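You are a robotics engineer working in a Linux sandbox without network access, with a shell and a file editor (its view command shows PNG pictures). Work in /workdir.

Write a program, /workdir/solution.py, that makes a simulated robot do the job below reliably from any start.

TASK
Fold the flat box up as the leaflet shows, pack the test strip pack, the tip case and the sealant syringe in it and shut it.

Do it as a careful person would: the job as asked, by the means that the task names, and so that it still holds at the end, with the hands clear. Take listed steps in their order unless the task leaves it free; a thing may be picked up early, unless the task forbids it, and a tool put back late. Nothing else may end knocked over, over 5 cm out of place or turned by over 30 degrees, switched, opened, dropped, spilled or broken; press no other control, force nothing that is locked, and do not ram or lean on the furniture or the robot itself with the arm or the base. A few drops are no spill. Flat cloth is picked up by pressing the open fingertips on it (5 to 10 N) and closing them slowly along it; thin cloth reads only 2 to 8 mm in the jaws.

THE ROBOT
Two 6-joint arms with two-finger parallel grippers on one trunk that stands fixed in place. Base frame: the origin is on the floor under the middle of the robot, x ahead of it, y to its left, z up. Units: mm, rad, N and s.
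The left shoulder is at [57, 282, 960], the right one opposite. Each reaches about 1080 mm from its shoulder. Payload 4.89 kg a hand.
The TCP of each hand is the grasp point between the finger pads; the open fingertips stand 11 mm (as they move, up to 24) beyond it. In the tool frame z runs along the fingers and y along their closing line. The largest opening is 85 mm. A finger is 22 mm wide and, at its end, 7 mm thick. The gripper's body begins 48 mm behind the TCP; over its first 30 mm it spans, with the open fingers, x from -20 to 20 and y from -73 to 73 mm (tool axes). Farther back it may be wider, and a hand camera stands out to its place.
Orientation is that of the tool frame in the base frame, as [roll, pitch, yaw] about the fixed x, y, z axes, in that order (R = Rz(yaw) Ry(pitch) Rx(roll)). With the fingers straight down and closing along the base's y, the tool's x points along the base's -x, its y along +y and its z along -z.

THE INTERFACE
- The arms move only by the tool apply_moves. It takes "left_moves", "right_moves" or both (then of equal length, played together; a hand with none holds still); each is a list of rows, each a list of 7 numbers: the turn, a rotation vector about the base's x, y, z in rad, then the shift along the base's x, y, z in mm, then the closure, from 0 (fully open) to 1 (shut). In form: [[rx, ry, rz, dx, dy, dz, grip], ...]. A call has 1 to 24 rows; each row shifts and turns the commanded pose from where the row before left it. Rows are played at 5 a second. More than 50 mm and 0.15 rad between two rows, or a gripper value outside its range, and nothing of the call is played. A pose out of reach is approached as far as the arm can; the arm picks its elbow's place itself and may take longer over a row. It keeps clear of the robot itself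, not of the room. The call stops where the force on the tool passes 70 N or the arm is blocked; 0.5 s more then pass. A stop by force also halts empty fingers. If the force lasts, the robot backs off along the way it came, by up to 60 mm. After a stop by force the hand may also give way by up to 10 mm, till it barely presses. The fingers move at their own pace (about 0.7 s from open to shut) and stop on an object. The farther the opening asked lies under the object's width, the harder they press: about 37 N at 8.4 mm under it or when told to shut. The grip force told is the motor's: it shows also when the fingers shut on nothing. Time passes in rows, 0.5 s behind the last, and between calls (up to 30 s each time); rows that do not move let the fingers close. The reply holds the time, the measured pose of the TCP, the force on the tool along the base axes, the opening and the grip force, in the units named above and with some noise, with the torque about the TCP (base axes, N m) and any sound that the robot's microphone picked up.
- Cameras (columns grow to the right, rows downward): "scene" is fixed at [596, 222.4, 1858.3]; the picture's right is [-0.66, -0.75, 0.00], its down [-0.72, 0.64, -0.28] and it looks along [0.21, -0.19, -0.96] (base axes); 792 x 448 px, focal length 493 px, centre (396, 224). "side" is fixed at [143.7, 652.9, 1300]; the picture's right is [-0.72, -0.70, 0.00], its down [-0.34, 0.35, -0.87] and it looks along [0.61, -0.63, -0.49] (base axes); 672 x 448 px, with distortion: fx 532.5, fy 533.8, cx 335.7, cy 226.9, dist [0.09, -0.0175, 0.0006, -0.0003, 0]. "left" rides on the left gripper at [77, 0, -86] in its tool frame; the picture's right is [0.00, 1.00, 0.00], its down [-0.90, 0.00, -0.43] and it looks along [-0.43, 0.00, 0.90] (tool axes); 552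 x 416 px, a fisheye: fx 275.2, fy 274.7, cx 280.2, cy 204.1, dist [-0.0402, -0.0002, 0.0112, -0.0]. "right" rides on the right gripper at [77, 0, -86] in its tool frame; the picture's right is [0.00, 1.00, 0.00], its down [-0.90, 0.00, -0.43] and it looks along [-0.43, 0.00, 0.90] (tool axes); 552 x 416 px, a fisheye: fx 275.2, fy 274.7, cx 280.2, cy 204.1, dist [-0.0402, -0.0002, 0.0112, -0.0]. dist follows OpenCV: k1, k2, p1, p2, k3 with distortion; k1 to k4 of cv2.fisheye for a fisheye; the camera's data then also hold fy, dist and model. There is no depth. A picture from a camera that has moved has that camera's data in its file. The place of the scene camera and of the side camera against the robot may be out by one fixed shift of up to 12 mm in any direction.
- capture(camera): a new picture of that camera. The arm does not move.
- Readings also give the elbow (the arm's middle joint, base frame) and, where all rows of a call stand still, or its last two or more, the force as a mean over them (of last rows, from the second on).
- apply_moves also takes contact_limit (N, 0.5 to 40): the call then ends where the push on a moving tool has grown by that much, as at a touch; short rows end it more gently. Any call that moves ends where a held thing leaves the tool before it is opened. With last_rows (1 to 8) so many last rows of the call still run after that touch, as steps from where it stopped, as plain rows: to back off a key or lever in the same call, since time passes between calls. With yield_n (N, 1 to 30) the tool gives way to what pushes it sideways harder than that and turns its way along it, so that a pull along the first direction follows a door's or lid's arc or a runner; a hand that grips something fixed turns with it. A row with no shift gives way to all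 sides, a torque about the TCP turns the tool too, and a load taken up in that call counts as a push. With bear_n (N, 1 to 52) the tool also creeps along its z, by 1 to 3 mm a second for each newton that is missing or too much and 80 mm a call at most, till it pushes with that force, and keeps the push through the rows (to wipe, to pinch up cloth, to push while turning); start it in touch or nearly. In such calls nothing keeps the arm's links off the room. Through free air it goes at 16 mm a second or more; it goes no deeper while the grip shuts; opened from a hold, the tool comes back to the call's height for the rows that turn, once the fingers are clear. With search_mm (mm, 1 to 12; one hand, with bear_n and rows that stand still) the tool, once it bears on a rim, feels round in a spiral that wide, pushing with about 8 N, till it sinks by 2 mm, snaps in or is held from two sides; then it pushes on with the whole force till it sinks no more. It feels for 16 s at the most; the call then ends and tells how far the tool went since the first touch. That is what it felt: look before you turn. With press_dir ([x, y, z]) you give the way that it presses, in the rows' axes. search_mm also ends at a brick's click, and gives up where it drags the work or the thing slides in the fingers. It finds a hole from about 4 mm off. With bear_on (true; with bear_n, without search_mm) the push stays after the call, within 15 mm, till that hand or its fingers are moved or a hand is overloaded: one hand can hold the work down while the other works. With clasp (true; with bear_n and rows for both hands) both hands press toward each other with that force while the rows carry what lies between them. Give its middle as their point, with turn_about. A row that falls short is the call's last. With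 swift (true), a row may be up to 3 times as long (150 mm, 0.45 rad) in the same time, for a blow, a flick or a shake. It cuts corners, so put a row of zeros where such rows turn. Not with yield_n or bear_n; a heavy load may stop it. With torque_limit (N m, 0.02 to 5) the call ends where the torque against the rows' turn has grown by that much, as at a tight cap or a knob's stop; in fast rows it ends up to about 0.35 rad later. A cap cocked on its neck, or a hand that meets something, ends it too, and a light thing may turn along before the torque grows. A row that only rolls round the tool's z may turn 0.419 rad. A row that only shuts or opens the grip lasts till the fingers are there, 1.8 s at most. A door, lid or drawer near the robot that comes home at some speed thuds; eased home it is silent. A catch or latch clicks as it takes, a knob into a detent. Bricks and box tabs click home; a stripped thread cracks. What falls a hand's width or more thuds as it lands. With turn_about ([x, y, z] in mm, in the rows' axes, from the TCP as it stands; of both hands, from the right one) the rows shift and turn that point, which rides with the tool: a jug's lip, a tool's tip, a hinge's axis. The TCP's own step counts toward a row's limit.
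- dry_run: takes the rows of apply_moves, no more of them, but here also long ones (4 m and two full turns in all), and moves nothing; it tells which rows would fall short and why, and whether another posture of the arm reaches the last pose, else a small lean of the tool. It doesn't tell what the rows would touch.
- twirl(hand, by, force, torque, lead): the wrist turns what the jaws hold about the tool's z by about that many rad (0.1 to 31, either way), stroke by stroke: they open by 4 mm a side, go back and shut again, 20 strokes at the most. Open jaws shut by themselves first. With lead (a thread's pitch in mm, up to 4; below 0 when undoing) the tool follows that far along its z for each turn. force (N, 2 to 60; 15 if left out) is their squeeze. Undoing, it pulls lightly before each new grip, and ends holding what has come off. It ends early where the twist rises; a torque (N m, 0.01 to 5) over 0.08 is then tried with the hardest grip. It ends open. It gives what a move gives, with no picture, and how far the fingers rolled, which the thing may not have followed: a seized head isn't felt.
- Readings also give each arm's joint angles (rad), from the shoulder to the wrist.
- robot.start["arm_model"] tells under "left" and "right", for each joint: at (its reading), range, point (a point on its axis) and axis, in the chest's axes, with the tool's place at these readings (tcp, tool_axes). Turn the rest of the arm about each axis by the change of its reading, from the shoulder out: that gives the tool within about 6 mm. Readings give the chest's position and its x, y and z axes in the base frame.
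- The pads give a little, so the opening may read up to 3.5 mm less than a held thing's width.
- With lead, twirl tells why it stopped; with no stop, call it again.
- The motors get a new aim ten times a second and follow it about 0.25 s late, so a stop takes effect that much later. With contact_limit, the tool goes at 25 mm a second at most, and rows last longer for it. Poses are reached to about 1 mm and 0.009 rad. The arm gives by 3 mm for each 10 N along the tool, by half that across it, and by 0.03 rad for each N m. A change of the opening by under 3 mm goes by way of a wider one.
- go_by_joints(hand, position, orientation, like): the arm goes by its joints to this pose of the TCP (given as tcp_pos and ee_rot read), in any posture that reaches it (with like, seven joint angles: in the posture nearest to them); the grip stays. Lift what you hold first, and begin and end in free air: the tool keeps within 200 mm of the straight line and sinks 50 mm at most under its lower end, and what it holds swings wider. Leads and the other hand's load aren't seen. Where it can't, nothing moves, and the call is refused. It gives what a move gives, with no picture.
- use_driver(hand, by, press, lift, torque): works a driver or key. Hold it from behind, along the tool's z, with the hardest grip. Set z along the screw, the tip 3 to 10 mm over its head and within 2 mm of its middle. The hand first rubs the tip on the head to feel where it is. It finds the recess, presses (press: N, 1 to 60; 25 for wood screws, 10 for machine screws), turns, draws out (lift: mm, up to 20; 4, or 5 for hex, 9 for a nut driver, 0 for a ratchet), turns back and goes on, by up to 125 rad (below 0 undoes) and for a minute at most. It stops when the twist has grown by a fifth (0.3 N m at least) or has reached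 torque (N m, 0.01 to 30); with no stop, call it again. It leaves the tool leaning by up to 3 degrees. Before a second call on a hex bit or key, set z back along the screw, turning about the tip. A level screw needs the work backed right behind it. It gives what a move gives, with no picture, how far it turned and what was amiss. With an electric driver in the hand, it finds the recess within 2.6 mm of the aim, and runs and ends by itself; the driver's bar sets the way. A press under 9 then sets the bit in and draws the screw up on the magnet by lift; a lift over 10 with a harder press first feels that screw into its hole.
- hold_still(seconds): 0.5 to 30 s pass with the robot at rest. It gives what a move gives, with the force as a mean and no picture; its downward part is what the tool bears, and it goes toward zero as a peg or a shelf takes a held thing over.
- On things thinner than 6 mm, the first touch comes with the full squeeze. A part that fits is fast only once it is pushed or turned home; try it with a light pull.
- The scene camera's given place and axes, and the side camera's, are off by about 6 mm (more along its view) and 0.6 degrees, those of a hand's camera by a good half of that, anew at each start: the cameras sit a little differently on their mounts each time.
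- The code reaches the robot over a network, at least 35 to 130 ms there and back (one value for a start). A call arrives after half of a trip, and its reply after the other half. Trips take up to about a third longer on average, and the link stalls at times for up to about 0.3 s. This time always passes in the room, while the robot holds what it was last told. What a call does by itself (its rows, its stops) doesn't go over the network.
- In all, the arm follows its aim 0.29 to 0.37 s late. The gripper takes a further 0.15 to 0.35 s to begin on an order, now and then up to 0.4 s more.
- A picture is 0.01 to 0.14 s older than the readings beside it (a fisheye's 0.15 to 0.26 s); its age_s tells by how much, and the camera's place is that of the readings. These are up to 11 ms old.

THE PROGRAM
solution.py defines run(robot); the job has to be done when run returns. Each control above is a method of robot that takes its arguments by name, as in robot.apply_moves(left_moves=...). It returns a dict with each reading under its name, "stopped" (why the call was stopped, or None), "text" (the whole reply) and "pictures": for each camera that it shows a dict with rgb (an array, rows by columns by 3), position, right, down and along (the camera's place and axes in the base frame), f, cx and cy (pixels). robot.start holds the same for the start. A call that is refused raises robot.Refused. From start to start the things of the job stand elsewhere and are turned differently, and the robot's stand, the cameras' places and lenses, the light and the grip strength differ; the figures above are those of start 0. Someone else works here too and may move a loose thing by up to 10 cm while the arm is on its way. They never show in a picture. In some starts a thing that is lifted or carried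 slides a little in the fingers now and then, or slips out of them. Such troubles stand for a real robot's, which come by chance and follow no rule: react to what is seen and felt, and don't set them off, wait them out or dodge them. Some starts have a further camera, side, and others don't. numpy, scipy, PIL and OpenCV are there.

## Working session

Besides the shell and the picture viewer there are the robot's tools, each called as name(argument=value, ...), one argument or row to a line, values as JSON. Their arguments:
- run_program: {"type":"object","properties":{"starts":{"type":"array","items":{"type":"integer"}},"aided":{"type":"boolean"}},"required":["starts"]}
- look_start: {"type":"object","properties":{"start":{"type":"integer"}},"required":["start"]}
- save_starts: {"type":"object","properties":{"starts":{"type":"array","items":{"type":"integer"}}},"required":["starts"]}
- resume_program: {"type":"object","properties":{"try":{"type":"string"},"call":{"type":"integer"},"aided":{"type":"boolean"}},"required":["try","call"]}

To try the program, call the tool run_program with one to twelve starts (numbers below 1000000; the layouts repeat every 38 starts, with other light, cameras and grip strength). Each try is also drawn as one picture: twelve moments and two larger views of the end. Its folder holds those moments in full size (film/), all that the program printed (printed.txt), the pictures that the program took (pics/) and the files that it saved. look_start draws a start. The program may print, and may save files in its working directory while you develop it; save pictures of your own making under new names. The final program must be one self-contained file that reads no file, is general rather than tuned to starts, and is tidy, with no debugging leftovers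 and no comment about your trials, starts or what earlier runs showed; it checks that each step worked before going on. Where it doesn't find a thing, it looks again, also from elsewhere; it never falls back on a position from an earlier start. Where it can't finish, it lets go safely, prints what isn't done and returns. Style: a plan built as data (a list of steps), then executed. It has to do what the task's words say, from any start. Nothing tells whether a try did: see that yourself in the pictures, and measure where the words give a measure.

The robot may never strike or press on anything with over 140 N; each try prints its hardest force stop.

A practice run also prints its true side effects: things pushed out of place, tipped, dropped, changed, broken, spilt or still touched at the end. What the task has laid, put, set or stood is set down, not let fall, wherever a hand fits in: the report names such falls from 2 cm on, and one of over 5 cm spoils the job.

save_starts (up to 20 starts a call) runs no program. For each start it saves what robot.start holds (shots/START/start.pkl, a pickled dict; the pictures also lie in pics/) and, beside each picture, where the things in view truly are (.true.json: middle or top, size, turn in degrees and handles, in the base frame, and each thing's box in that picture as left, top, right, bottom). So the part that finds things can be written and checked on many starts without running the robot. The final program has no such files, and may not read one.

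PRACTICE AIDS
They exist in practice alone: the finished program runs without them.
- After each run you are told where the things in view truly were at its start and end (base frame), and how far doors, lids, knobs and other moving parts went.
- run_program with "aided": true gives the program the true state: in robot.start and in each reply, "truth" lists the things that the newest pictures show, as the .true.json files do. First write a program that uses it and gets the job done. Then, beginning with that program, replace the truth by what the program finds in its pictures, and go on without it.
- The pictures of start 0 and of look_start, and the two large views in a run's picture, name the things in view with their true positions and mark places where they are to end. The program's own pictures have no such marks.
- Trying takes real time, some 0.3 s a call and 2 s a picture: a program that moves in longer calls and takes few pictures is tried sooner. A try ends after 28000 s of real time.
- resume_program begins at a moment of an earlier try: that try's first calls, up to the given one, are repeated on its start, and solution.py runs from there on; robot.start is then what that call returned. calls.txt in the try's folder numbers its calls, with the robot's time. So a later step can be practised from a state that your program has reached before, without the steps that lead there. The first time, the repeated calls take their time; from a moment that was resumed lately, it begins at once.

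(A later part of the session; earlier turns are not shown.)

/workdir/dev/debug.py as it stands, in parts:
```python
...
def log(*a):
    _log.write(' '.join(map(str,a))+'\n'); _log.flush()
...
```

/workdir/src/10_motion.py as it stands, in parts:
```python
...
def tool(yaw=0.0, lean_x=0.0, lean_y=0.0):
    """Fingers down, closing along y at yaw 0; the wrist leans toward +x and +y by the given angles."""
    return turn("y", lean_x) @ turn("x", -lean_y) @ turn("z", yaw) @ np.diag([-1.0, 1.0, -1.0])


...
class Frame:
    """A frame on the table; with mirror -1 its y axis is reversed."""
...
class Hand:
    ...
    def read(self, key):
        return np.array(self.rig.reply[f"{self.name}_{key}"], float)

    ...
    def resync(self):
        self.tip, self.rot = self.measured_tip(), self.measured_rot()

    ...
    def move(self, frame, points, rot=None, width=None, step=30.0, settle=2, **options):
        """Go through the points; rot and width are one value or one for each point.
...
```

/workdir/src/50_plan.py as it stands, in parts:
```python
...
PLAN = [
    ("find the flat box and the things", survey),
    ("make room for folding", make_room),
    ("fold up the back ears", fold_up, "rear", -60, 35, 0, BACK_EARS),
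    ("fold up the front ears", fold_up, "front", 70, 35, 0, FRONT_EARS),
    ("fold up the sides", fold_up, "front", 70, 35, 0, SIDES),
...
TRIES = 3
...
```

run_program(
  starts=[1,5,14,20,35,37],
  aided=true,
)

```text
start 1: the program ran to its end; ended at 124 s after 58 calls; force stops 0; side effects: none; picture: runs/041_start1/film.png
truly, at the start (base frame, mm): flat box middle [693.0, -27.0, 741.0], turned -179.0 degrees; test strip pack middle [638.0, 294.0, 749.0], turned 131.0 degrees; flat box inside top [693.0, -29.0, 743.0], turned -179.0 degrees; tip case middle [908.0, -401.0, 750.0], turned -15.0 degrees; sealant syringe middle [533.0, -409.0, 750.0], turned -6.0 degrees; flat box right front ear middle [569.0, 88.0, 741.0], turned to -0.0 degrees (shut 90.0, open 0.0); flat box front wall middle [691.0, 90.0, 741.0], turned to -0.0 degrees (shut 90.0, open 0.0); flat box wall top middle [690.0, 119.0, 741.0], turned to -0.0 degrees (shut 90.0, open 0.0); flat box inner wall middle [689.0, 148.0, 741.0], turned to -0.0 degrees (shut 90.0, open 0.0); flat box right side middle [571.0, -29.0, 741.0], turned to 0.0 degrees (shut 90.0, open 0.0); flat box lid flap middle [699.0, -364.0, 741.0], turned to 0.0 degrees (shut 90.0, open 0.0); flat box right lid wing middle [585.0, -262.0, 741.0], turned to 0.0 degrees (shut 90.0, open 0.0); flat box lid middle [697.0, -256.0, 741.0], turned to 0.0 degrees (shut 90.0, open 0.0); flat box left front ear middle [813.0, 93.0, 741.0], turned to -0.0 degrees (shut 90.0, open 0.0); flat box right back ear middle [573.0, -146.0, 741.0], turned to 0.0 degrees (shut 90.0, open 0.0); flat box left side middle [815.0, -25.0, 741.0], turned to 0.0 degrees (shut 90.0, open 0.0)
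truly, at the end (base frame, mm): flat box middle [691.0, -28.0, 742.0], turned -180.0 degrees; test strip pack middle [644.0, 350.0, 749.0], turned -180.0 degrees; flat box inside top [691.0, -29.0, 743.0], turned -180.0 degrees; tip case middle [908.0, -401.0, 750.0], turned -15.0 degrees; sealant syringe middle [533.0, -409.0, 750.0], turned -6.0 degrees; flat box lid flap middle [693.0, -364.0, 742.0], turned to -0.0 degrees (shut 90.0, open 0.0); flat box right lid wing middle [580.0, -261.0, 742.0], turned to 0.0 degrees (shut 90.0, open 0.0); flat box lid middle [692.0, -257.0, 742.0], turned to 0.0 degrees (shut 90.0, open 0.0); flat box left lid wing middle [804.0, -259.0, 742.0], turned to 0.1 degrees (shut 90.0, open 0.0); flat box right back ear middle [569.0, -145.0, 742.0], turned to 0.0 degrees (shut 90.0, open 0.0); flat box inner wall middle [689.0, 147.0, 742.0], turned to 0.0 degrees (shut 90.0, open 0.0); flat box back wall middle [691.0, -145.0, 741.0], turned to 0.0 degrees (shut 90.0, open 0.0); flat box wall top middle [689.0, 119.0, 741.0], turned to -0.0 degrees (shut 90.0, open 0.0); flat box right front ear middle [568.0, 89.0, 742.0], turned to 0.0 degrees (shut 90.0, open 0.0); flat box front wall middle [690.0, 90.0, 742.0], turned to -0.0 degrees (shut 90.0, open 0.0); flat box left back ear middle [813.0, -143.0, 742.0], turned to 0.0 degrees (shut 90.0, open 0.0)
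truly, parts that move: flat box right front ear turns from 90 (shut) to 0 (open) degrees: -0 at the start, -0 to -0 on the way, 0 at the end; flat box front wall turns from 90 (shut) to 0 (open) degrees: -0 at the start, -0 to -0 on the way, -0 at the end; flat box wall top turns from 90 (shut) to 0 (open) degrees: -0 at the start, -0 to -0 on the way, -0 at the end; flat box inner wall turns from 90 (shut) to 0 (open) degrees: -0 at the start, -0 to -0 on the way, 0 at the end; flat box right side turns from 90 (shut) to 0 (open) degrees: 0 at the start, 0 to 0 on the way, 0 at the end; flat box lid flap turns from 90 (shut) to 0 (open) degrees: 0 at the start, -0.1 to 0 on the way, -0 at the end; flat box right lid wing turns from 90 (shut) to 0 (open) degrees: 0 at the start, 0 to 0 on the way, 0 at the end; flat box lid turns from 90 (shut) to 0 (open) degrees: 0 at the start, 0 to 0 on the way, 0 at the end
make room for folding: the arms stopped in row 4 (left hand): the held thing left the tool; the commanded pose is now the measured one
Not done: make room for folding; fold up the back ears; fold up the front ears; fold up the sides; fold up the front wall; roll the front wall over into its slots; fold up the lid's wings and flap; fold up the back wall; pack the test strip pack; pack the tip case; pack the sealant syringe; shut the lid

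start 5: the program ran to its end; ended at 1290 s after 535 calls; force stops 0; side effects: none; picture: runs/041_start5/film.png
truly, at the start (base frame, mm): flat box middle [774.0, -217.0, 741.0], turned 31.0 degrees; test strip pack middle [671.0, 277.0, 749.0], turned -156.0 degrees; flat box inside top [773.0, -216.0, 743.0], turned 31.0 degrees; tip case middle [828.0, -513.0, 750.0], turned -131.0 degrees; sealant syringe middle [711.0, -505.0, 750.0], turned -59.0 degrees; flat box lid flap middle [602.0, 72.0, 741.0], turned to 0.0 degrees (shut 90.0, open 0.0); flat box left lid wing middle [559.0, -74.0, 741.0], turned to 0.0 degrees (shut 90.0, open 0.0); flat box lid middle [657.0, -20.0, 741.0], turned to 0.0 degrees (shut 90.0, open 0.0); flat box right lid wing middle [752.0, 40.0, 741.0], turned to 0.0 degrees (shut 90.0, open 0.0); flat box back wall middle [714.0, -116.0, 741.0], turned to -0.0 degrees (shut 90.0, open 0.0); flat box left back ear middle [609.0, -179.0, 741.0], turned to 0.0 degrees (shut 90.0, open 0.0); flat box left front ear middle [729.0, -381.0, 741.0], turned to -0.0 degrees (shut 90.0, open 0.0); flat box right back ear middle [819.0, -55.0, 741.0], turned to 0.0 degrees (shut 90.0, open 0.0); flat box left side middle [669.0, -280.0, 741.0], turned to 0.0 degrees (shut 90.0, open 0.0); flat box inner wall middle [863.0, -368.0, 741.0], turned to -0.0 degrees (shut 90.0, open 0.0); flat box wall top middle [848.0, -343.0, 741.0], turned to -0.0 degrees (shut 90.0, open 0.0)
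truly, at the end (base frame, mm): flat box middle [662.0, -154.0, 741.0], turned -1.0 degrees; test strip pack middle [638.0, -97.0, 752.0], turned 179.0 degrees; flat box inside top [662.0, -152.0, 743.0], turned -1.0 degrees; tip case middle [709.0, -151.0, 753.0], turned 178.0 degrees; sealant syringe middle [638.0, -193.0, 753.0], turned -91.0 degrees; flat box wall top middle [660.0, -242.0, 793.0], turned to 85.0 degrees (shut 90.0, open 0.0); flat box right front ear middle [727.0, -244.0, 767.0], turned to 89.6 degrees (shut 90.0, open 0.0); flat box front wall middle [660.0, -246.0, 767.0], turned to 89.5 degrees (shut 90.0, open 0.0); flat box inner wall middle [660.0, -239.0, 768.0], turned to 94.2 degrees (shut 90.0, open 0.0); flat box lid flap middle [660.0, -234.0, 772.0], turned to 87.3 degrees (shut 90.0, open 0.0); flat box left front ear middle [592.0, -241.0, 767.0], turned to 89.6 degrees (shut 90.0, open 0.0); flat box lid middle [662.0, -147.0, 793.0], turned to 92.3 degrees (shut 90.0, open 0.0); flat box right lid wing middle [753.0, -152.0, 773.0], turned to 90.4 degrees (shut 90.0, open 0.0); flat box right side middle [758.0, -156.0, 767.0], turned to 89.2 degrees (shut 90.0, open 0.0); flat box left lid wing middle [570.0, -148.0, 773.0], turned to 89.9 degrees (shut 90.0, open 0.0); flat box left side middle [565.0, -152.0, 767.0], turned to 89.2 degrees (shut 90.0, open 0.0)
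truly, parts that move: flat box lid flap turns from 90 (shut) to 0 (open) degrees: 0 at the start, 0 to 94.6 on the way, 87.3 at the end; flat box left lid wing turns from 90 (shut) to 0 (open) degrees: 0 at the start, -0.1 to 156.9 on the way, 89.9 at the end; flat box lid turns from 90 (shut) to 0 (open) degrees: 0 at the start, -1.2 to 92.3 on the way, 92.3 at the end; flat box right lid wing turns from 90 (shut) to 0 (open) degrees: 0 at the start, -0.1 to 158.1 on the way, 90.4 at the end; flat box back wall turns from 90 (shut) to 0 (open) degrees: -0 at the start, -0 to 90.5 on the way, 87.5 at the end; flat box left back ear turns from 90 (shut) to 0 (open) degrees: 0 at the start, 0 to 152.9 on the way, 89.6 at the end; flat box left front ear turns from 90 (shut) to 0 (open) degrees: -0 at the start, -0 to 154.2 on the way, 89.6 at the end; flat box right back ear turns from 90 (shut) to 0 (open) degrees: 0 at the start, 0 to 155.1 on the way, 89.6 at the end
The box is folded, packed and shut.

start 14: the program ran to its end; ended at 1316 s after 545 calls; force stops 0; side effects: none; picture: runs/041_start14/film.png
truly, at the start (base frame, mm): flat box middle [776.0, 50.0, 741.0], turned 170.0 degrees; test strip pack middle [775.0, 476.0, 749.0], turned 147.0 degrees; flat box inside top [776.0, 49.0, 743.0], turned 170.0 degrees; tip case middle [734.0, -402.0, 750.0], turned 70.0 degrees; sealant syringe middle [621.0, -268.0, 750.0], turned -161.0 degrees; flat box right front ear middle [676.0, 187.0, 741.0], turned to -0.0 degrees (shut 90.0, open 0.0); flat box lid flap middle [718.0, -281.0, 741.0], turned to 0.0 degrees (shut 90.0, open 0.0); flat box right side middle [656.0, 72.0, 741.0], turned to 0.0 degrees (shut 90.0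, open 0.0); flat box lid middle [737.0, -175.0, 741.0], turned to 0.0 degrees (shut 90.0, open 0.0); flat box right lid wing middle [626.0, -159.0, 741.0], turned to 0.0 degrees (shut 90.0, open 0.0); flat box front wall middle [797.0, 166.0, 741.0], turned to -0.0 degrees (shut 90.0, open 0.0); flat box left lid wing middle [846.0, -198.0, 741.0], turned to 0.0 degrees (shut 90.0, open 0.0); flat box wall top middle [802.0, 194.0, 741.0], turned to -0.0 degrees (shut 90.0, open 0.0); flat box inner wall middle [807.0, 222.0, 741.0], turned to -0.0 degrees (shut 90.0, open 0.0); flat box right back ear middle [636.0, -43.0, 741.0], turned to 0.0 degrees (shut 90.0, open 0.0); flat box back wall middle [756.0, -65.0, 741.0], turned to -0.0 degrees (shut 90.0, open 0.0)
truly, at the end (base frame, mm): flat box middle [618.0, 57.0, 741.0], turned 180.0 degrees; test strip pack middle [593.0, 3.0, 752.0], turned -180.0 degrees; flat box inside top [618.0, 56.0, 743.0], turned 180.0 degrees; tip case middle [669.0, 54.0, 753.0], turned 0.0 degrees; sealant syringe middle [592.0, 99.0, 753.0], turned -90.0 degrees; flat box wall top middle [619.0, 146.0, 793.0], turned to 86.7 degrees (shut 90.0, open 0.0); flat box front wall middle [619.0, 149.0, 767.0], turned to 89.4 degrees (shut 90.0, open 0.0); flat box left front ear middle [687.0, 145.0, 767.0], turned to 89.6 degrees (shut 90.0, open 0.0); flat box inner wall middle [619.0, 142.0, 768.0], turned to 92.5 degrees (shut 90.0, open 0.0); flat box lid flap middle [619.0, 138.0, 772.0], turned to 87.3 degrees (shut 90.0, open 0.0); flat box right front ear middle [551.0, 146.0, 767.0], turned to 89.6 degrees (shut 90.0, open 0.0); flat box lid middle [618.0, 50.0, 793.0], turned to 92.4 degrees (shut 90.0, open 0.0);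 flat box left lid wing middle [711.0, 53.0, 773.0], turned to 89.0 degrees (shut 90.0, open 0.0); flat box left side middle [715.0, 57.0, 767.0], turned to 89.2 degrees (shut 90.0, open 0.0)
truly, parts that move: flat box right front ear turns from 90 (shut) to 0 (open) degrees: -0 at the start, -0 to 156.1 on the way, 89.6 at the end; flat box lid flap turns from 90 (shut) to 0 (open) degrees: 0 at the start, 0 to 96.7 on the way, 87.3 at the end; flat box right side turns from 90 (shut) to 0 (open) degrees: 0 at the start, 0 to 92 on the way, 89.2 at the end; flat box lid turns from 90 (shut) to 0 (open) degrees: 0 at the start, -1.1 to 92.4 on the way, 92.4 at the end; flat box right lid wing turns from 90 (shut) to 0 (open) degrees: 0 at the start, -0.2 to 158.4 on the way, 90.7 at the end; flat box front wall turns from 90 (shut) to 0 (open) degrees: -0 at the start, -0 to 90.5 on the way, 89.4 at the end; flat box left lid wing turns from 90 (shut) to 0 (open) degrees: 0 at the start, 0 to 155.1 on the way, 89 at the end; flat box wall top turns from 90 (shut) to 0 (open) degrees: -0 at the start, -0 to 97.6 on the way, 86.7 at the end
The box is folded, packed and shut.

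start 20: the program ran to its end; ended at 1240 s after 512 calls; force stops 0; side effects: none; picture: runs/041_start20/film.png
truly, at the start (base frame, mm): flat box middle [708.0, -262.0, 741.0], turned -7.0 degrees; test strip pack middle [784.0, 260.0, 749.0], turned -165.0 degrees; flat box inside top [708.0, -261.0, 743.0], turned -7.0 degrees; tip case middle [663.0, -605.0, 750.0], turned -12.0 degrees; sealant syringe middle [656.0, -529.0, 750.0], turned -97.0 degrees; flat box left lid wing middle [623.0, -18.0, 741.0], turned to 0.0 degrees (shut 90.0, open 0.0); flat box left back ear middle [600.0, -132.0, 741.0], turned to 0.0 degrees (shut 90.0, open 0.0); flat box lid middle [734.0, -34.0, 741.0], turned to 0.0 degrees (shut 90.0, open 0.0); flat box lid flap middle [746.0, 72.0, 741.0], turned to 0.0 degrees (shut 90.0, open 0.0); flat box left front ear middle [573.0, -365.0, 741.0], turned to -0.0 degrees (shut 90.0, open 0.0); flat box inner wall middle [688.0, -436.0, 741.0], turned to -0.0 degrees (shut 90.0, open 0.0); flat box back wall middle [721.0, -146.0, 741.0], turned to -0.0 degrees (shut 90.0, open 0.0); flat box wall top middle [691.0, -407.0, 741.0], turned to -0.0 degrees (shut 90.0, open 0.0); flat box front wall middle [695.0, -379.0, 741.0], turned to -0.0 degrees (shut 90.0, open 0.0); flat box left side middle [587.0, -248.0, 741.0], turned to 0.0 degrees (shut 90.0, open 0.0); flat box right lid wing middle [846.0, -44.0, 741.0], turned to 0.0 degrees (shut 90.0, open 0.0)
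truly, at the end (base frame, mm): flat box middle [561.0, -156.0, 741.0], turned -4.0 degrees; test strip pack middle [537.0, -99.0, 752.0], turned 177.0 degrees; flat box inside top [561.0, -155.0, 743.0], turned -4.0 degrees; tip case middle [607.0, -157.0, 753.0], turned -5.0 degrees; sealant syringe middle [533.0, -197.0, 753.0], turned -93.0 degrees; flat box wall top middle [556.0, -245.0, 793.0], turned to 84.7 degrees (shut 90.0, open 0.0); flat box right front ear middle [623.0, -249.0, 767.0], turned to 89.6 degrees (shut 90.0, open 0.0); flat box front wall middle [555.0, -248.0, 767.0], turned to 89.5 degrees (shut 90.0, open 0.0); flat box lid flap middle [556.0, -236.0, 772.0], turned to 87.4 degrees (shut 90.0, open 0.0); flat box inner wall middle [556.0, -241.0, 768.0], turned to 94.5 degrees (shut 90.0, open 0.0); flat box left front ear middle [488.0, -240.0, 767.0], turned to 89.6 degrees (shut 90.0, open 0.0); flat box lid middle [562.0, -149.0, 793.0], turned to 92.3 degrees (shut 90.0, open 0.0); flat box right lid wing middle [654.0, -159.0, 773.0], turned to 89.2 degrees (shut 90.0, open 0.0); flat box right side middle [658.0, -162.0, 767.0], turned to 89.2 degrees (shut 90.0, open 0.0); flat box left lid wing middle [470.0, -147.0, 773.0], turned to 90.4 degrees (shut 90.0, open 0.0); flat box left side middle [465.0, -150.0, 767.0], turned to 89.2 degrees (shut 90.0, open 0.0)
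truly, parts that move: flat box left lid wing turns from 90 (shut) to 0 (open) degrees: 0 at the start, -0.1 to 157.6 on the way, 90.4 at the end; flat box left back ear turns from 90 (shut) to 0 (open) degrees: 0 at the start, 0 to 155.1 on the way, 89.6 at the end; flat box lid turns from 90 (shut) to 0 (open) degrees: 0 at the start, -1 to 92.3 on the way, 92.3 at the end; flat box lid flap turns from 90 (shut) to 0 (open) degrees: 0 at the start, -0.2 to 103.1 on the way, 87.4 at the end; flat box left front ear turns from 90 (shut) to 0 (open) degrees: -0 at the start, -0 to 154.4 on the way, 89.6 at the end; flat box inner wall turns from 90 (shut) to 0 (open) degrees: -0 at the start, -0 to 109.7 on the way, 94.5 at the end; flat box back wall turns from 90 (shut) to 0 (open) degrees: -0 at the start, -0 to 90.5 on the way, 87.5 at the end; flat box wall top turns from 90 (shut) to 0 (open) degrees: -0 at the start, -0 to 98.1 on the way, 84.7 at the end
The box is folded, packed and shut.

start 35: the program ran to its end; ended at 677 s after 279 calls; force stops 0; side effects: none; picture: runs/041_start35/film.png
truly, at the start (base frame, mm): flat box middle [807.0, -261.0, 741.0], turned -24.0 degrees; test strip pack middle [806.0, 249.0, 749.0], turned 41.0 degrees; flat box inside top [808.0, -260.0, 743.0], turned -24.0 degrees; tip case middle [695.0, -630.0, 750.0], turned 157.0 degrees; sealant syringe middle [666.0, -504.0, 750.0], turned 69.0 degrees; flat box left front ear middle [648.0, -318.0, 741.0], turned to -0.0 degrees (shut 90.0, open 0.0); flat box left back ear middle [744.0, -105.0, 741.0], turned to 0.0 degrees (shut 90.0, open 0.0); flat box inner wall middle [736.0, -420.0, 741.0], turned to -0.0 degrees (shut 90.0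, open 0.0); flat box left lid wing middle [801.0, -3.0, 741.0], turned to 0.0 degrees (shut 90.0, open 0.0); flat box wall top middle [747.0, -395.0, 741.0], turned to -0.0 degrees (shut 90.0, open 0.0); flat box left side middle [696.0, -211.0, 741.0], turned to 0.0 degrees (shut 90.0, open 0.0); flat box front wall middle [759.0, -368.0, 741.0], turned to -0.0 degrees (shut 90.0, open 0.0)
truly, at the end (base frame, mm): flat box middle [709.0, -80.0, 741.0], turned -2.0 degrees; test strip pack middle [812.0, 366.0, 749.0], turned 0.0 degrees; flat box inside top [709.0, -78.0, 743.0], turned -2.0 degrees; tip case middle [695.0, -630.0, 750.0], turned 157.0 degrees; sealant syringe middle [666.0, -504.0, 750.0], turned 69.0 degrees; flat box inner wall middle [703.0, -228.0, 798.0], turned to 1.3 degrees (shut 90.0, open 0.0); flat box lid flap middle [724.0, 257.0, 742.0], turned to -0.0 degrees (shut 90.0, open 0.0); flat box wall top middle [704.0, -216.0, 772.0], turned to 30.2 degrees (shut 90.0, open 0.0); flat box right front ear middle [795.0, -172.0, 780.0], turned to 89.2 degrees (shut 90.0, open 0.0); flat box front wall middle [705.0, -193.0, 755.0], turned to 32.9 degrees (shut 90.0, open 0.0); flat box left front ear middle [616.0, -164.0, 780.0], turned to 89.3 degrees (shut 90.0, open 0.0); flat box lid middle [719.0, 149.0, 742.0], turned to 0.0 degrees (shut 90.0, open 0.0); flat box right lid wing middle [831.0, 148.0, 742.0], turned to 0.1 degrees (shut 90.0, open 0.0); flat box left lid wing middle [608.0, 157.0, 742.0], turned to 0.1 degrees (shut 90.0, open 0.0); flat box right side middle [822.0, -85.0, 762.0], turned to 51.7 degrees (shut 90.0, open 0.0)
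truly, parts that move: flat box left front ear turns from 90 (shut) to 0 (open) degrees: -0 at the start, -0 to 154.8 on the way, 89.3 at the end; flat box left back ear turns from 90 (shut) to 0 (open) degrees: 0 at the start, 0 to 155 on the way, 89.5 at the end; flat box inner wall turns from 90 (shut) to 0 (open) degrees: -0 at the start, -0.4 to 14.6 on the way, 1.3 at the end; flat box left lid wing turns from 90 (shut) to 0 (open) degrees: 0 at the start, 0 to 0.1 on the way, 0.1 at the end; flat box wall top turns from 90 (shut) to 0 (open) degrees: -0 at the start, -0 to 56.2 on the way, 30.2 at the end; flat box left side turns from 90 (shut) to 0 (open) degrees: 0 at the start, -0.1 to 92 on the way, 51.6 at the end; flat box front wall turns from 90 (shut) to 0 (open) degrees: -0 at the start, -0 to 64.4 on the way, 32.9 at the end; flat box right front ear turns from 90 (shut) to 0 (open) degrees: -0 at the start, -0 to 154.4 on the way, 89.2 at the end
roll the front wall over into its slots: the box does not look as it should
Not done: roll the front wall over into its slots; fold up the lid's wings and flap; fold up the back wall; pack the test strip pack; pack the tip case; pack the sealant syringe; shut the lid

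start 37: the program ran to its end; ended at 130 s after 61 calls; force stops 0; side effects: none; picture: runs/041_start37/film.png
truly, at the start (base frame, mm): flat box middle [633.0, -93.0, 741.0], turned 36.0 degrees; test strip pack middle [636.0, 324.0, 749.0], turned 154.0 degrees; flat box inside top [632.0, -92.0, 743.0], turned 36.0 degrees; tip case middle [790.0, -330.0, 750.0], turned -6.0 degrees; sealant syringe middle [628.0, -502.0, 750.0], turned -167.0 degrees; flat box lid middle [499.0, 93.0, 741.0], turned to -0.0 degrees (shut 90.0, open 0.0); flat box right lid wing middle [588.0, 161.0, 741.0], turned to 0.0 degrees (shut 90.0, open 0.0); flat box back wall middle [565.0, 2.0, 741.0], turned to -0.0 degrees (shut 90.0, open 0.0); flat box right back ear middle [664.0, 73.0, 741.0], turned to 0.0 degrees (shut 90.0, open 0.0); flat box lid flap middle [436.0, 180.0, 741.0], turned to 0.0 degrees (shut 90.0, open 0.0); flat box left front ear middle [604.0, -260.0, 741.0], turned to -0.0 degrees (shut 90.0, open 0.0); flat box left lid wing middle [406.0, 30.0, 741.0], turned to 0.0 degrees (shut 90.0, open 0.0); flat box left back ear middle [466.0, -70.0, 741.0], turned to 0.0 degrees (shut 90.0, open 0.0); flat box left side middle [534.0, -165.0, 741.0], turned to 0.0 degrees (shut 90.0, open 0.0); flat box right side middle [732.0, -21.0, 741.0], turned to 0.0 degrees (shut 90.0, open 0.0); flat box wall top middle [719.0, -212.0, 741.0], turned to -0.0 degrees (shut 90.0, open 0.0)
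truly, at the end (base frame, mm): flat box middle [644.0, -90.0, 741.0], turned 33.0 degrees; test strip pack middle [748.0, 395.0, 749.0], turned 180.0 degrees; flat box inside top [643.0, -88.0, 743.0], turned 33.0 degrees; tip case middle [790.0, -330.0, 750.0], turned -6.0 degrees; sealant syringe middle [628.0, -502.0, 750.0], turned -167.0 degrees; flat box inner wall middle [740.0, -236.0, 742.0], turned to 0.0 degrees (shut 90.0, open 0.0); flat box wall top middle [724.0, -212.0, 742.0], turned to -0.0 degrees (shut 90.0, open 0.0); flat box left front ear middle [607.0, -255.0, 742.0], turned to 0.0 degrees (shut 90.0, open 0.0); flat box front wall middle [708.0, -188.0, 742.0], turned to 0.0 degrees (shut 90.0, open 0.0); flat box right front ear middle [811.0, -121.0, 742.0], turned to 0.0 degrees (shut 90.0, open 0.0); flat box right lid wing middle [610.0, 166.0, 742.0], turned to 0.0 degrees (shut 90.0, open 0.0); flat box left side middle [542.0, -157.0, 742.0], turned to 0.0 degrees (shut 90.0, open 0.0); flat box right back ear middle [682.0, 75.0, 742.0], turned to 0.0 degrees (shut 90.0, open 0.0)
truly, parts that move: flat box lid turns from 90 (shut) to 0 (open) degrees: -0 at the start, -0 to -0 on the way, 0 at the end; flat box right lid wing turns from 90 (shut) to 0 (open) degrees: 0 at the start, 0 to 0 on the way, 0 at the end; flat box back wall turns from 90 (shut) to 0 (open) degrees: -0 at the start, -0 to -0 on the way, -0 at the end; flat box right back ear turns from 90 (shut) to 0 (open) degrees: 0 at the start, 0 to 0 on the way, 0 at the end; flat box lid flap turns from 90 (shut) to 0 (open) degrees: 0 at the start, 0 to 0.1 on the way, 0.1 at the end; flat box left front ear turns from 90 (shut) to 0 (open) degrees: -0 at the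 start, -0 to -0 on the way, 0 at the end; flat box left lid wing turns from 90 (shut) to 0 (open) degrees: 0 at the start, 0 to 0 on the way, -0 at the end; flat box left back ear turns from 90 (shut) to 0 (open) degrees: 0 at the start, 0 to 0 on the way, 0 at the end
make room for folding: the arms stopped in row 8 (left hand): the held thing left the tool; the commanded pose is now the measured one
Not done: make room for folding; fold up the back ears; fold up the front ears; fold up the sides; fold up the front wall; roll the front wall over into its slots; fold up the lid's wings and flap; fold up the back wall; pack the test strip pack; pack the tip case; pack the sealant syringe; shut the lid
```

```bash
cd /workdir; for r in 041 042 043 044 045 046; do W=200 dev/sm $r '^PRINT [^N]|CRASH|q0\.[0-6]'; done
```

```text
== /workdir/runs/041_start1 17:13
FIT#5 690.0 -25.5 2.3 q0.61  true (693, -27, 741, -179, 0)
PRINT make room for folding: the arms stopped in row 4 (left hand): the held thing left the tool; the commanded pose is now the measured one
== /workdir/runs/041_start14 17:13
FIT#246 621.3 55.0 -0.7 q0.61  true (619, 50, 741, 179, 0)
PRINT The box is folded, packed and shut.
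== /workdir/runs/041_start20 17:13
PRINT The box is folded, packed and shut.
== /workdir/runs/041_start35 17:13
FIT#245 714.2 -81.8 -2.5 q0.66  true (715, -81, 741, -3, 0)
FIT#271 711.0 -90.3 -2.3 q0.50  true (712, -80, 741, -2, 0)
FIT#271 690.5 -79.6 37.3 q0.12  true (712, -80, 741, -2, 0)
FIT#271 698.6 -76.0 39.8 q0.14  true (712, -80, 741, -2, 0)
PRINT roll the front wall over into its slots: the box does not look as it should
== /workdir/runs/041_start37 17:13
PRINT make room for folding: the arms stopped in row 8 (left hand): the held thing left the tool; the commanded pose is now the measured one
== /workdir/runs/041_start5 17:13
FIT#257 665.2 -153.6 -0.2 q0.60  true (663, -149, 741, 0, 0)
PRINT The box is folded, packed and shut.
== /workdir/runs/042* 17:13
== /workdir/runs/043* 17:13
== /workdir/runs/044* 17:13
== /workdir/runs/045* 17:13
== /workdir/runs/046* 17:13grep: /workdir/runs/042*/log.txt: No such file or directory
grep: /workdir/runs/043*/log.txt: No such file or directory
grep: /workdir/runs/044*/log.txt: No such file or directory
grep: /workdir/runs/045*/log.txt: No such file or directory
grep: /workdir/runs/046*/log.txt: No such file or directory
```

```bash
cd /workdir && cat > dev/st <<'E'
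#!/bin/bash
# st RUN STEP [pattern]: log lines of one step
for d in /workdir/runs/$1*; do echo "== $(basename $d)"; awk -v s=$2 '/^STEP/{n=$2} n==s' $d/log.txt | grep -E "${3:-=|FIT|!!|PRINT}" | cut -c1-${W:-120}; done
E
chmod +x dev/st; dev/st 041_start20 5;  dev/st 041_start20 6; dev/st 041_start5 6 'box=|click'; dev/st 041_start14 6 'box=|click'; dev/st 041 1 FIT
```

```text
== 041_start20
FIT#190 568.4 -149.5 -3.0 q0.91  true (569, -149, 741, -3, 0)
#196 485s r 1,-200,19 F 1,-9,1 w0 IW=6 WT=6 FW=5 
#197 491s r 1,-166,61 F -0,-4,1 w0 IW=13 WT=30 FW=22 
#198 496s r 1,-100,95 F 0,-3,4 w0 IW=11 WT=35 FW=66 
#199 501s r 1,-84,89 F 1,-1,4 w0 WT=44 FW=72 
#200 504s r 1,-207,89 F 0,-0,0 w0 IW=1 WT=23 FW=38 
#201 506s l -2,91,14 F 0,1,-0 w85 box=(567,-148,742,-3,0) 
FIT#208 568.0 -148.4 -2.9 q0.97 {'front wall': 45} true (567, -148, 742, -3, 0)
== 041_start20
#215 540s l 1,70,2 F -9,8,34 w86 box=(568,-148,741,-3,0) 
FIT#218 566.7 -152.0 -3.0 q0.75  true (568, -148, 741, -3, 0)
#222 557s r -83,-50,23 F -2,-0,2 w57 LS=74 
#223 559s r -98,-50,23 F -1,-1,-1 w11 LS=83 
#224 562s r -96,-49,24 F 1,3,2 w3 LS=89 
#225 564s l -2,76,14 F -0,-0,-1 w85 box=(567,-149,742,-3,0) 
#228 572s l 37,87,76 F 1,-0,-0 w85 box=(567,-149,741,-3,0) 
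#229 574s l 36,89,77 F 0,0,0 w85 box=(567,-149,742,-3,0) 
#230 576s l 36,88,67 F -0,-1,2 w85 box=(567,-149,741,-3,0) 
#231 578s l 26,89,63 F -0,-0,2 w85 RBE=88 RS=61 
#232 579s l 16,89,59 F 1,-0,2 w85 box=(567,-148,741,-3,0) RS=69 
#233 581s l 7,88,54 F 0,-0,2 w85 RBE=90 RS=77 
#234 583s l -1,88,46 F -1,0,3 w85 RS=85 
#235 585s l -1,88,44 F -1,1,8 w86 RS=87 
#236 588s r -97,-50,23 F 0,-1,0 w30 box=(567,-149,741,-3,0) LS=92 RS=89 
#238 592s r -100,-150,107 F -1,0,1 w30 RS=92 
#242 606s r 1,-100,92 F 1,-1,2 w0 IW=6 WT=36 FW=70 
#243 612s r 1,-69,85 F -1,-1,2 w0 box=(567,-148,741,-3,0) FW=88 
#244 616s r 1,-57,69 F 1,0,5 w0 IW=10 WT=57 FW=90 
#245 617s r 1,-63,67 F -0,-1,4 w12 WT=60 
#247 620s r 1,-74,68 F -0,1,3 w36 WT=62 
#248 622s r 0,-80,69 F 1,1,3 w49 IW=8 
#249 624s r 0,-80,42 F -0,1,3 w49 WT=80 IW=36 
#250 627s r 0,-83,16 F 1,1,4 w49 WT=98 IW=49 
#251 629s r 0,-78,14 F -1,1,3 w37 box=(566,-149,741,-3,0) IW=52 
#252 630s r 0,-78,14 F 0,2,0 w29 box=(566,-152,741,-3,0) IW=54 LBE=87 RBE=87 
#253 632s r 0,-81,14 F -1,2,-0 w24 box=(566,-152,742,-3,0) IW=63 
#254 634s r 0,-86,15 F -1,-3,2 w18 box=(566,-154,741,-3,0) IW=89 WT=79 LBE=85 RBE=85 
#255 636s r 1,-87,15 F -2,-5,7 w14 box=(566,-153,741,-3,0) IW=102 WT=72 
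#256 638s r 0,-87,15 F 1,-4,2 w13 box=(566,-152,741,-3,0) IW=104 RBE=87 LBE=87 
#257 640s r 0,-86,15 F -1,-1,2 w9 box=(566,-150,741,-3,0) IW=110 WT=70 RBE=89 LBE=89 
#258 643s r 0,-86,15 F -0,0,1 w30 IW=108 
#264 653s r -0,-87,55 F -4,-2,20 w0 WT=72 
#266 656s r 0,-87,55 F 0,-2,19 w0 IW=106 
#272 668s r -0,-87,14 F -1,0,3 w11 box=(566,-151,741,-3,0) LBE=87 
#273 671s r -0,-87,14 F -0,-0,-1 w13 box=(566,-153,741,-3,0) IW=108 RBE=87 
#274 673s r -1,-87,13 F -1,-2,-1 w11 box=(566,-151,741,-3,0) IW=102 WT=78 
#275 675s r -1,-87,13 F 0,-0,0 w9 box=(566,-151,742,-3,0) IW=100 WT=81 !! heard: click, click
#276 677s r -1,-87,14 F 1,0,1 w30 box=(566,-151,741,-3,0) IW=98 
#279 682s r -1,-86,63 F -0,0,-1 w0 RBE=89 LBE=89 
#283 688s r 1,-87,54 F -6,-1,20 w0 WT=85 IW=94 
#286 694s l -1,88,46 F 1,-1,2 w85 LS=89 RS=89 !! stopped in row 5 (left hand): the held thing left the tool; the command
#288 698s l -0,87,72 F -1,-0,-2 w85 box=(566,-150,742,-3,0) 
FIT#295 566.7 -151.2 -3.0 q0.98 {'near side': 90, 'far side': 90, 'front wall': 89} true (566, -150, 742, -3, 0)
== 041_start5
#253 624s l -0,70,3 F -0,0,-0 w85 box=(663,-149,741,0,0) 
#263 647s l -5,77,13 F 0,-0,0 w85 box=(665,-150,742,0,0) 
#264 648s l -5,76,100 F -1,1,1 w85 box=(665,-150,741,0,0) 
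#265 653s l 36,86,100 F -0,0,0 w85 box=(665,-150,742,0,0) 
#266 655s l 35,86,77 F 1,1,0 w85 box=(665,-150,741,0,0) 
#268 658s l 35,88,76 F 1,0,-0 w85 box=(665,-150,742,0,0) 
#269 660s l 34,88,67 F 0,1,2 w85 box=(665,-150,741,0,0) 
#275 671s r -97,-49,23 F -1,-1,-0 w30 box=(664,-150,741,0,0) LS=92 RS=91 
#292 714s r -1,-77,14 F 0,3,0 w29 box=(664,-151,741,0,0) IW=56 
#293 715s r -1,-81,14 F 1,4,-1 w23 box=(664,-153,742,0,0) IW=64 WT=96 RBE=87 LBE=85 
#294 717s r -1,-86,15 F 1,-1,1 w18 box=(664,-155,742,0,0) IW=86 WT=81 RBE=84 LBE=83 
#295 719s r -1,-87,15 F -1,-3,2 w14 box=(664,-154,741,0,0) IW=102 WT=71 
#297 724s r -1,-86,14 F -1,-3,0 w9 box=(664,-152,741,0,0) IW=110 RBE=88 LBE=87 
#311 749s r 0,-88,14 F 2,1,0 w11 box=(664,-154,741,0,0) RBE=86 LBE=85 
#313 753s r 0,-88,14 F 1,-1,0 w11 box=(664,-154,742,0,0) IW=104 WT=76 
#314 755s r -0,-87,14 F 0,-2,-0 w9 box=(664,-152,742,0,0) IW=100 WT=80 !! heard: click, click
#315 757s r -0,-87,15 F -0,-0,0 w30 box=(664,-152,741,0,0) 
#324 773s l -1,88,45 F -0,-0,4 w85 box=(665,-152,741,0,0) LS=89 RS=89 !! stopped in row 5 (left hand): the held thing le
== 041_start14
#242 591s r -0,69,3 F 0,-0,1 w85 box=(619,50,741,179,0) 
#253 617s r -4,77,15 F -1,-0,-1 w85 box=(621,49,741,179,0) 
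#254 619s r -4,78,101 F 1,-0,0 w85 box=(621,50,741,179,0) 
#255 624s r 35,88,98 F -1,0,-0 w85 box=(621,50,742,179,0) 
#258 629s r 36,89,67 F -0,-0,2 w85 box=(621,50,741,179,0) 
#281 683s l -1,-77,13 F -1,3,0 w29 box=(621,51,741,179,0) IW=57 LBE=88 RBE=89 
#282 685s l -1,-80,14 F -1,4,-0 w23 box=(621,53,742,179,0) IW=63 LBE=86 RBE=87 
#283 687s l -1,-85,14 F -0,3,-1 w23 box=(621,58,741,179,0) WT=96 LBE=81 RBE=83 
#292 706s l -0,-86,16 F 1,-4,4 w19 box=(621,57,741,179,0) 
#296 714s l -0,-86,76 F 0,-0,-0 w31 box=(621,61,756,179,9) WT=64 IW=52 FW=77 BW=9 RBE=85 RFE=89 
#298 717s l -1,-86,64 F 0,-5,2 w12 box=(621,59,750,180,5) WT=79 FW=90 BW=5 
#299 718s l -0,-86,63 F -1,-2,0 w12 box=(622,59,749,179,5) 
#300 720s l -0,-87,64 F 1,-1,0 w12 box=(622,59,750,179,5) 
#301 722s l -0,-88,56 F 1,-3,2 w12 box=(622,59,746,179,3) WT=82 BW=3 LBE=81 
#302 724s l 0,-89,47 F -7,-7,20 w12 box=(622,57,741,179,0) WT=89 BW=0 
#304 728s l -2,-89,67 F 1,3,1 w12 box=(621,61,752,180,6) WT=85 FW=88 BW=6 
#305 729s l -2,-89,79 F 2,5,-2 w12 box=(620,65,758,180,10) WT=81 BW=10 RBE=83 
#306 730s l -0,-86,80 F 1,-1,2 w36 box=(621,65,756,180,9) WT=59 IW=48 FW=78 LBE=79 
#307 735s l -0,-87,16 F -0,-5,4 w35 box=(621,66,742,180,0) IW=68 WT=79 FW=89 BW=0 LBE=71 RBE=75 
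#308 736s l 0,-84,15 F -1,-2,3 w37 box=(621,64,741,180,0) IW=65 WT=81 LBE=73 RBE=77 
#309 738s l 0,-87,15 F 1,-4,3 w18 box=(621,58,741,180,0) IW=88 LBE=79 RBE=82 
#310 740s l 0,-88,15 F -1,-4,6 w14 box=(621,56,741,180,0) IW=103 WT=71 
#312 744s l 1,-88,14 F -1,-4,2 w9 box=(621,55,741,179,0) IW=110 RBE=85 
#319 757s l 1,-87,54 F -1,1,20 w0 WT=87 IW=92 !! heard: click, click
#321 762s r 1,90,61 F -1,-0,-0 w85 box=(622,55,741,179,0) LS=89 RS=89 
== 041_start1
FIT#42 693.0 -28.9 1.0 q1.00  true (693, -27, 741, -179, 0)
== 041_start14
FIT#47 777.7 49.7 -9.9 q1.00  true (776, 50, 741, 170, 0)
FIT#65 628.1 49.4 -0.7 q0.99  true (626, 50, 742, 179, 0)
== 041_start20
FIT#23 708.7 -262.0 -6.3 q1.00  true (708, -262, 741, -7, 0)
FIT#41 577.1 -148.2 -1.9 q0.99  true (576, -148, 741, -2, 0)
== 041_start35
FIT#45 807.8 -260.8 -24.1 q0.99  true (807, -261, 741, -24, 0)
FIT#63 726.4 -81.2 -1.5 q1.00  true (726, -81, 742, -2, 0)
== 041_start37
FIT#45 634.2 -92.7 35.7 q0.99  true (633, -93, 741, 36, 0)
== 041_start5
FIT#42 773.9 -216.4 30.2 q0.99  true (774, -217, 741, 31, 0)
FIT#61 674.5 -149.8 0.6 q0.98  true (673, -151, 742, 1, 0)
```

```bash
cd /workdir && dev/rg 041_start14 276 297; grep -h "finger_force\|grip" runs/041_start14/calls.txt | head -3; sed -n 283,286p runs/041_start14/calls.txt | cut -c1-300
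```

```text
#276 673s l -0,-73,68 F 1,-1,4 w36 
#277 675s l -1,-80,68 F 1,0,3 w49 
#278 678s l -1,-79,42 F -1,1,6 w49 WT=72 IW=46 
#279 680s l -1,-82,16 F -1,2,3 w49 WT=98 IW=50 
#280 682s l -1,-76,14 F -0,3,1 w36 IW=52 
#281 683s l -1,-77,13 F -1,3,0 w29 box=(621,51,741,179,0) IW=57 LBE=88 RBE=89 
#282 685s l -1,-80,14 F -1,4,-0 w23 box=(621,53,742,179,0) IW=63 LBE=86 RBE=87 
#283 687s l -1,-85,14 F -0,3,-1 w23 box=(621,58,741,179,0) WT=96 LBE=81 RBE=83 
#284 689s l -0,-85,14 F 0,0,3 w22 IW=66 
#285 691s l -0,-85,15 F -1,-3,1 w22 WT=94 
#286 693s l -0,-85,16 F -1,-1,4 w22 
#287 695s l -0,-85,16 F -1,-2,5 w22 IW=68 
#288 698s l -0,-86,17 F -2,-3,10 w21 WT=92 IW=70 
#289 700s l -0,-86,16 F -2,-4,8 w21 
#290 702s l -0,-86,16 F -2,-4,7 w21 
#291 704s l -0,-86,16 F -0,-5,6 w20 IW=78 WT=86 
#292 706s l -0,-86,16 F 1,-4,4 w19 box=(621,57,741,179,0) 
#293 708s l -0,-86,16 F 1,-5,6 w20 
#294 710s l -1,-86,16 F 1,-4,6 w20 IW=80 LBE=83 
#295 713s l -1,-85,15 F 2,2,0 w31 IW=73 FW=88 WT=83 
#296 714s l -0,-86,76 F 0,-0,-0 w31 box=(621,61,756,179,9) WT=64 IW=52 FW=77 BW=9 RBE=85 RFE=89 
#297 716s l -0,-86,75 F -1,-2,-0 w12 WT=77 IW=71 FW=88 
283 686.9 s apply_moves
284 689.0 s apply_moves
285 691.1 s apply_moves
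286 693.2 s apply_moves
```

```bash
cd /workdir
cat > /tmp/x.py <<'E'
def _x(bench):
    hand=bench.front; box=bench.box=Frame(621.3,55,-0.7,-1); hand.width=36; hand.resync(); _n[0]=280
    hand.move(box,(0,-80,14),tool(lean_y=10),28,step=3)
    for _ in range(3):
        for lean in (10,5,0,-5,-10,-14):
            hand.move(box,(0,-83+(lean-10)/6,14),tool(lean_y=lean),0,step=3,settle=3); log('ff',lean,hand.read('finger_force'),hand.read('wrist_torque'))
        w=float(hand.read('grip_width'))
        if w<12: break
        hand.move(box,(0,-85,14),width=w+6,settle=3)
        hand.move(box,(0,-83,14),tool(lean_y=10),step=6)
    hand.move(box,(0,-87,14),tool(),0,step=3,settle=5)
PLAN[6]=(PLAN[6][0],_x); TRIES=1
E
X="$(cat /tmp/x.py)" dev/mk 041_start14 6 6
```

```text
/workdir/runs/041_start14 call 235
```

resume_program(
  try="041_start14",
  call=280,
  aided=true,
)

```text
start 14: the program ran to its end; ended at 734 s after 26 calls; force stops 0; side effects: kit box front is still touched; kit box inner is still touched; kit box left back ear is still touched; kit box right back ear is still touched; picture: runs/042_start14/film.png
truly, at the start (base frame, mm): flat box middle [776.0, 50.0, 741.0], turned 170.0 degrees; test strip pack middle [775.0, 476.0, 749.0], turned 147.0 degrees; flat box inside top [776.0, 49.0, 743.0], turned 170.0 degrees; tip case middle [734.0, -402.0, 750.0], turned 70.0 degrees; sealant syringe middle [621.0, -268.0, 750.0], turned -161.0 degrees; flat box right front ear middle [676.0, 187.0, 741.0], turned to -0.0 degrees (shut 90.0, open 0.0); flat box lid flap middle [718.0, -281.0, 741.0], turned to 0.0 degrees (shut 90.0, open 0.0); flat box right side middle [656.0, 72.0, 741.0], turned to 0.0 degrees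 (shut 90.0, open 0.0); flat box lid middle [737.0, -175.0, 741.0], turned to 0.0 degrees (shut 90.0, open 0.0); flat box right lid wing middle [626.0, -159.0, 741.0], turned to 0.0 degrees (shut 90.0, open 0.0); flat box front wall middle [797.0, 166.0, 741.0], turned to -0.0 degrees (shut 90.0, open 0.0); flat box left lid wing middle [846.0, -198.0, 741.0], turned to 0.0 degrees (shut 90.0, open 0.0); flat box wall top middle [802.0, 194.0, 741.0], turned to -0.0 degrees (shut 90.0, open 0.0); flat box inner wall middle [807.0, 222.0, 741.0], turned to -0.0 degrees (shut 90.0, open 0.0); flat box right back ear middle [636.0, -43.0, 741.0], turned to 0.0 degrees (shut 90.0, open 0.0); flat box back wall middle [756.0, -65.0, 741.0], turned to -0.0 degrees (shut 90.0, open 0.0)
truly, at the end (base frame, mm): flat box middle [621.0, 55.0, 742.0], turned 180.0 degrees; test strip pack middle [775.0, 476.0, 749.0], turned 147.0 degrees; flat box inside top [621.0, 54.0, 744.0], turned 180.0 degrees; tip case middle [734.0, -402.0, 750.0], turned 70.0 degrees; sealant syringe middle [615.0, -483.0, 750.0], turned -90.0 degrees; flat box inner wall middle [622.0, 140.0, 772.0], turned to 110.8 degrees (shut 90.0, open 0.0); flat box front wall middle [622.0, 147.0, 769.0], turned to 90.0 degrees (shut 90.0, open 0.0); flat box wall top middle [622.0, 143.0, 796.0], turned to 69.3 degrees (shut 90.0, open 0.0); flat box back wall middle [620.0, -62.0, 741.0], turned to 0.6 degrees (shut 90.0, open 0.0); flat box right front ear middle [555.0, 144.0, 768.0], turned to 89.6 degrees (shut 90.0, open 0.0); flat box left front ear middle [688.0, 143.0, 768.0], turned to 89.6 degrees (shut 90.0, open 0.0); flat box left back ear middle [688.0, -38.0, 766.0], turned to 82.1 degrees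 (shut 90.0, open 0.0); flat box right back ear middle [553.0, -36.0, 766.0], turned to 83.8 degrees (shut 90.0, open 0.0); flat box right side middle [525.0, 56.0, 768.0], turned to 91.1 degrees (shut 90.0, open 0.0); flat box left side middle [717.0, 54.0, 768.0], turned to 91.5 degrees (shut 90.0, open 0.0); flat box lid middle [620.0, -174.0, 742.0], turned to -0.0 degrees (shut 90.0, open 0.0)
truly, parts that move: flat box right front ear turns from 90 (shut) to 0 (open) degrees: -0 at the start, -0 to 156.1 on the way, 89.6 at the end; flat box lid flap turns from 90 (shut) to 0 (open) degrees: 0 at the start, 0 to 0 on the way, -0 at the end; flat box right side turns from 90 (shut) to 0 (open) degrees: 0 at the start, 0 to 92 on the way, 91.1 at the end; flat box lid turns from 90 (shut) to 0 (open) degrees: 0 at the start, -0.1 to 0.3 on the way, -0 at the end; flat box right lid wing turns from 90 (shut) to 0 (open) degrees: 0 at the start, -0.2 to 0.1 on the way, 0.1 at the end; flat box front wall turns from 90 (shut) to 0 (open) degrees: -0 at the start, -0 to 90.5 on the way, 90 at the end; flat box left lid wing turns from 90 (shut) to 0 (open) degrees: 0 at the start, 0 to 0.1 on the way, 0.1 at the end; flat box wall top turns from 90 (shut) to 0 (open) degrees: -0 at the start, -0 to 97.6 on the way, 69.3 at the end
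The box is folded, packed and shut.
```

```bash
cd /workdir && dev/st 042 6 .
```

```text
== 042_start14
STEP 6 roll the front wall over into its slots call 235 edge 507.0
#281 684s l 1,-81,15 F 0,-2,2 w31 box=(621,52,742,179,0) IW=61 LBE=87 RBE=88 
#282 686s l 0,-83,16 F -2,2,2 w27 box=(621,54,742,179,1) IW=77 WT=85 
ff 10 17.2 [-0.7  0.1  0.1]
#283 688s l 0,-86,16 F -2,-0,5 w18 box=(621,54,741,179,0) IW=99 WT=72 LBE=85 RBE=86 
ff 5 17.1 [-0.6  0.3 -0. ]
#284 690s l 0,-87,16 F 1,-3,4 w9 IW=110 
ff 0 21.2 [ 0.   0.2 -0. ]
#285 692s l -0,-87,15 F -0,3,3 w11 IW=108 WT=70 
ff -5 21.6 [0.8 0.3 0.1]
#286 694s l -0,-87,14 F -0,4,1 w15 box=(621,56,741,179,0) LBE=83 RBE=84 
ff -10 20.2 [ 0.8 -0.5 -0.1]
#287 696s l -0,-88,14 F -0,4,2 w17 box=(621,58,741,179,0) LBE=81 RBE=82 
ff -14 20.8 [ 0.9 -0.2  0. ]
#288 697s l -0,-87,14 F 1,0,0 w23 box=(621,58,742,179,0) 
#289 700s l -0,-85,14 F -1,-1,-0 w24 box=(621,53,742,179,1) IW=99 LBE=86 RBE=87 
#290 702s l 0,-85,15 F -1,-3,5 w15 box=(621,50,743,179,1) IW=110 LBE=90 RBE=91 
ff 10 20.3 [-0.6  0.3 -0.1]
#291 704s l -1,-84,14 F 1,3,1 w11 box=(621,50,742,180,1) 
ff 5 14.0 [-0.4  0.1  0. ]
#292 706s l 0,-86,14 F 1,0,-1 w9 box=(621,53,743,179,1) LBE=87 RBE=88 
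ff 0 19.4 [ 0.1 -0.3 -0.1]
#293 708s l 1,-88,13 F 0,1,-4 w11 box=(621,56,742,179,0) LBE=84 RBE=85 
ff -5 21.8 [0.8 0.2 0. ]
#294 709s l 0,-89,13 F 1,-1,0 w14 box=(621,58,741,179,0) LBE=81 RBE=83 
ff -10 22.0 [ 0.9 -0.  -0. ]
#295 711s l -0,-89,13 F 2,1,0 w17 box=(621,60,741,179,0) LBE=78 RBE=80 
ff -14 21.8 [ 0.9 -0.   0.1]
#296 713s l -0,-87,14 F -0,-2,0 w22 box=(621,60,742,179,0) 
#297 715s l -0,-86,14 F 1,-3,1 w23 box=(621,54,743,179,1) LBE=84 RBE=86 
#298 717s l 1,-85,16 F -1,-1,4 w14 box=(622,50,744,179,1) BW=2 LBE=89 RBE=90 
ff 10 20.3 [-0.6  0.1  0. ]
#299 719s l 1,-84,15 F 1,4,2 w10 box=(622,51,744,179,1) 
ff 5 22.1 [-0.6 -0.2  0. ]
#300 721s l -0,-86,13 F 0,3,0 w9 box=(621,53,743,180,1) LBE=86 RBE=87 
ff 0 21.6 [ 0.2 -0.1  0.1]
#301 723s l -0,-88,14 F 0,-1,-1 w12 box=(621,56,743,180,1) LBE=82 RBE=84 
ff -5 21.1 [ 0.9 -0.2  0. ]
#302 725s l -1,-89,14 F 1,0,-1 w14 box=(621,58,743,180,1) LBE=80 RBE=82 
ff -10 21.4 [ 0.9 -0.1  0.1]
#303 727s l -1,-90,14 F 0,1,-0 w17 box=(621,61,742,180,1) LBE=77 RBE=79 
ff -14 21.1 [ 1.  -0.1  0.1]
#304 729s l -1,-88,15 F 1,-1,-0 w23 box=(621,60,742,180,0) BW=0 
#305 732s l -0,-86,15 F 0,-4,1 w24 box=(621,55,743,180,1) LBE=84 RBE=85 
#306 734s l -1,-89,14 F 0,3,1 w9 box=(621,55,742,180,1) LBE=82 
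PRINT The box is folded, packed and shut.
```

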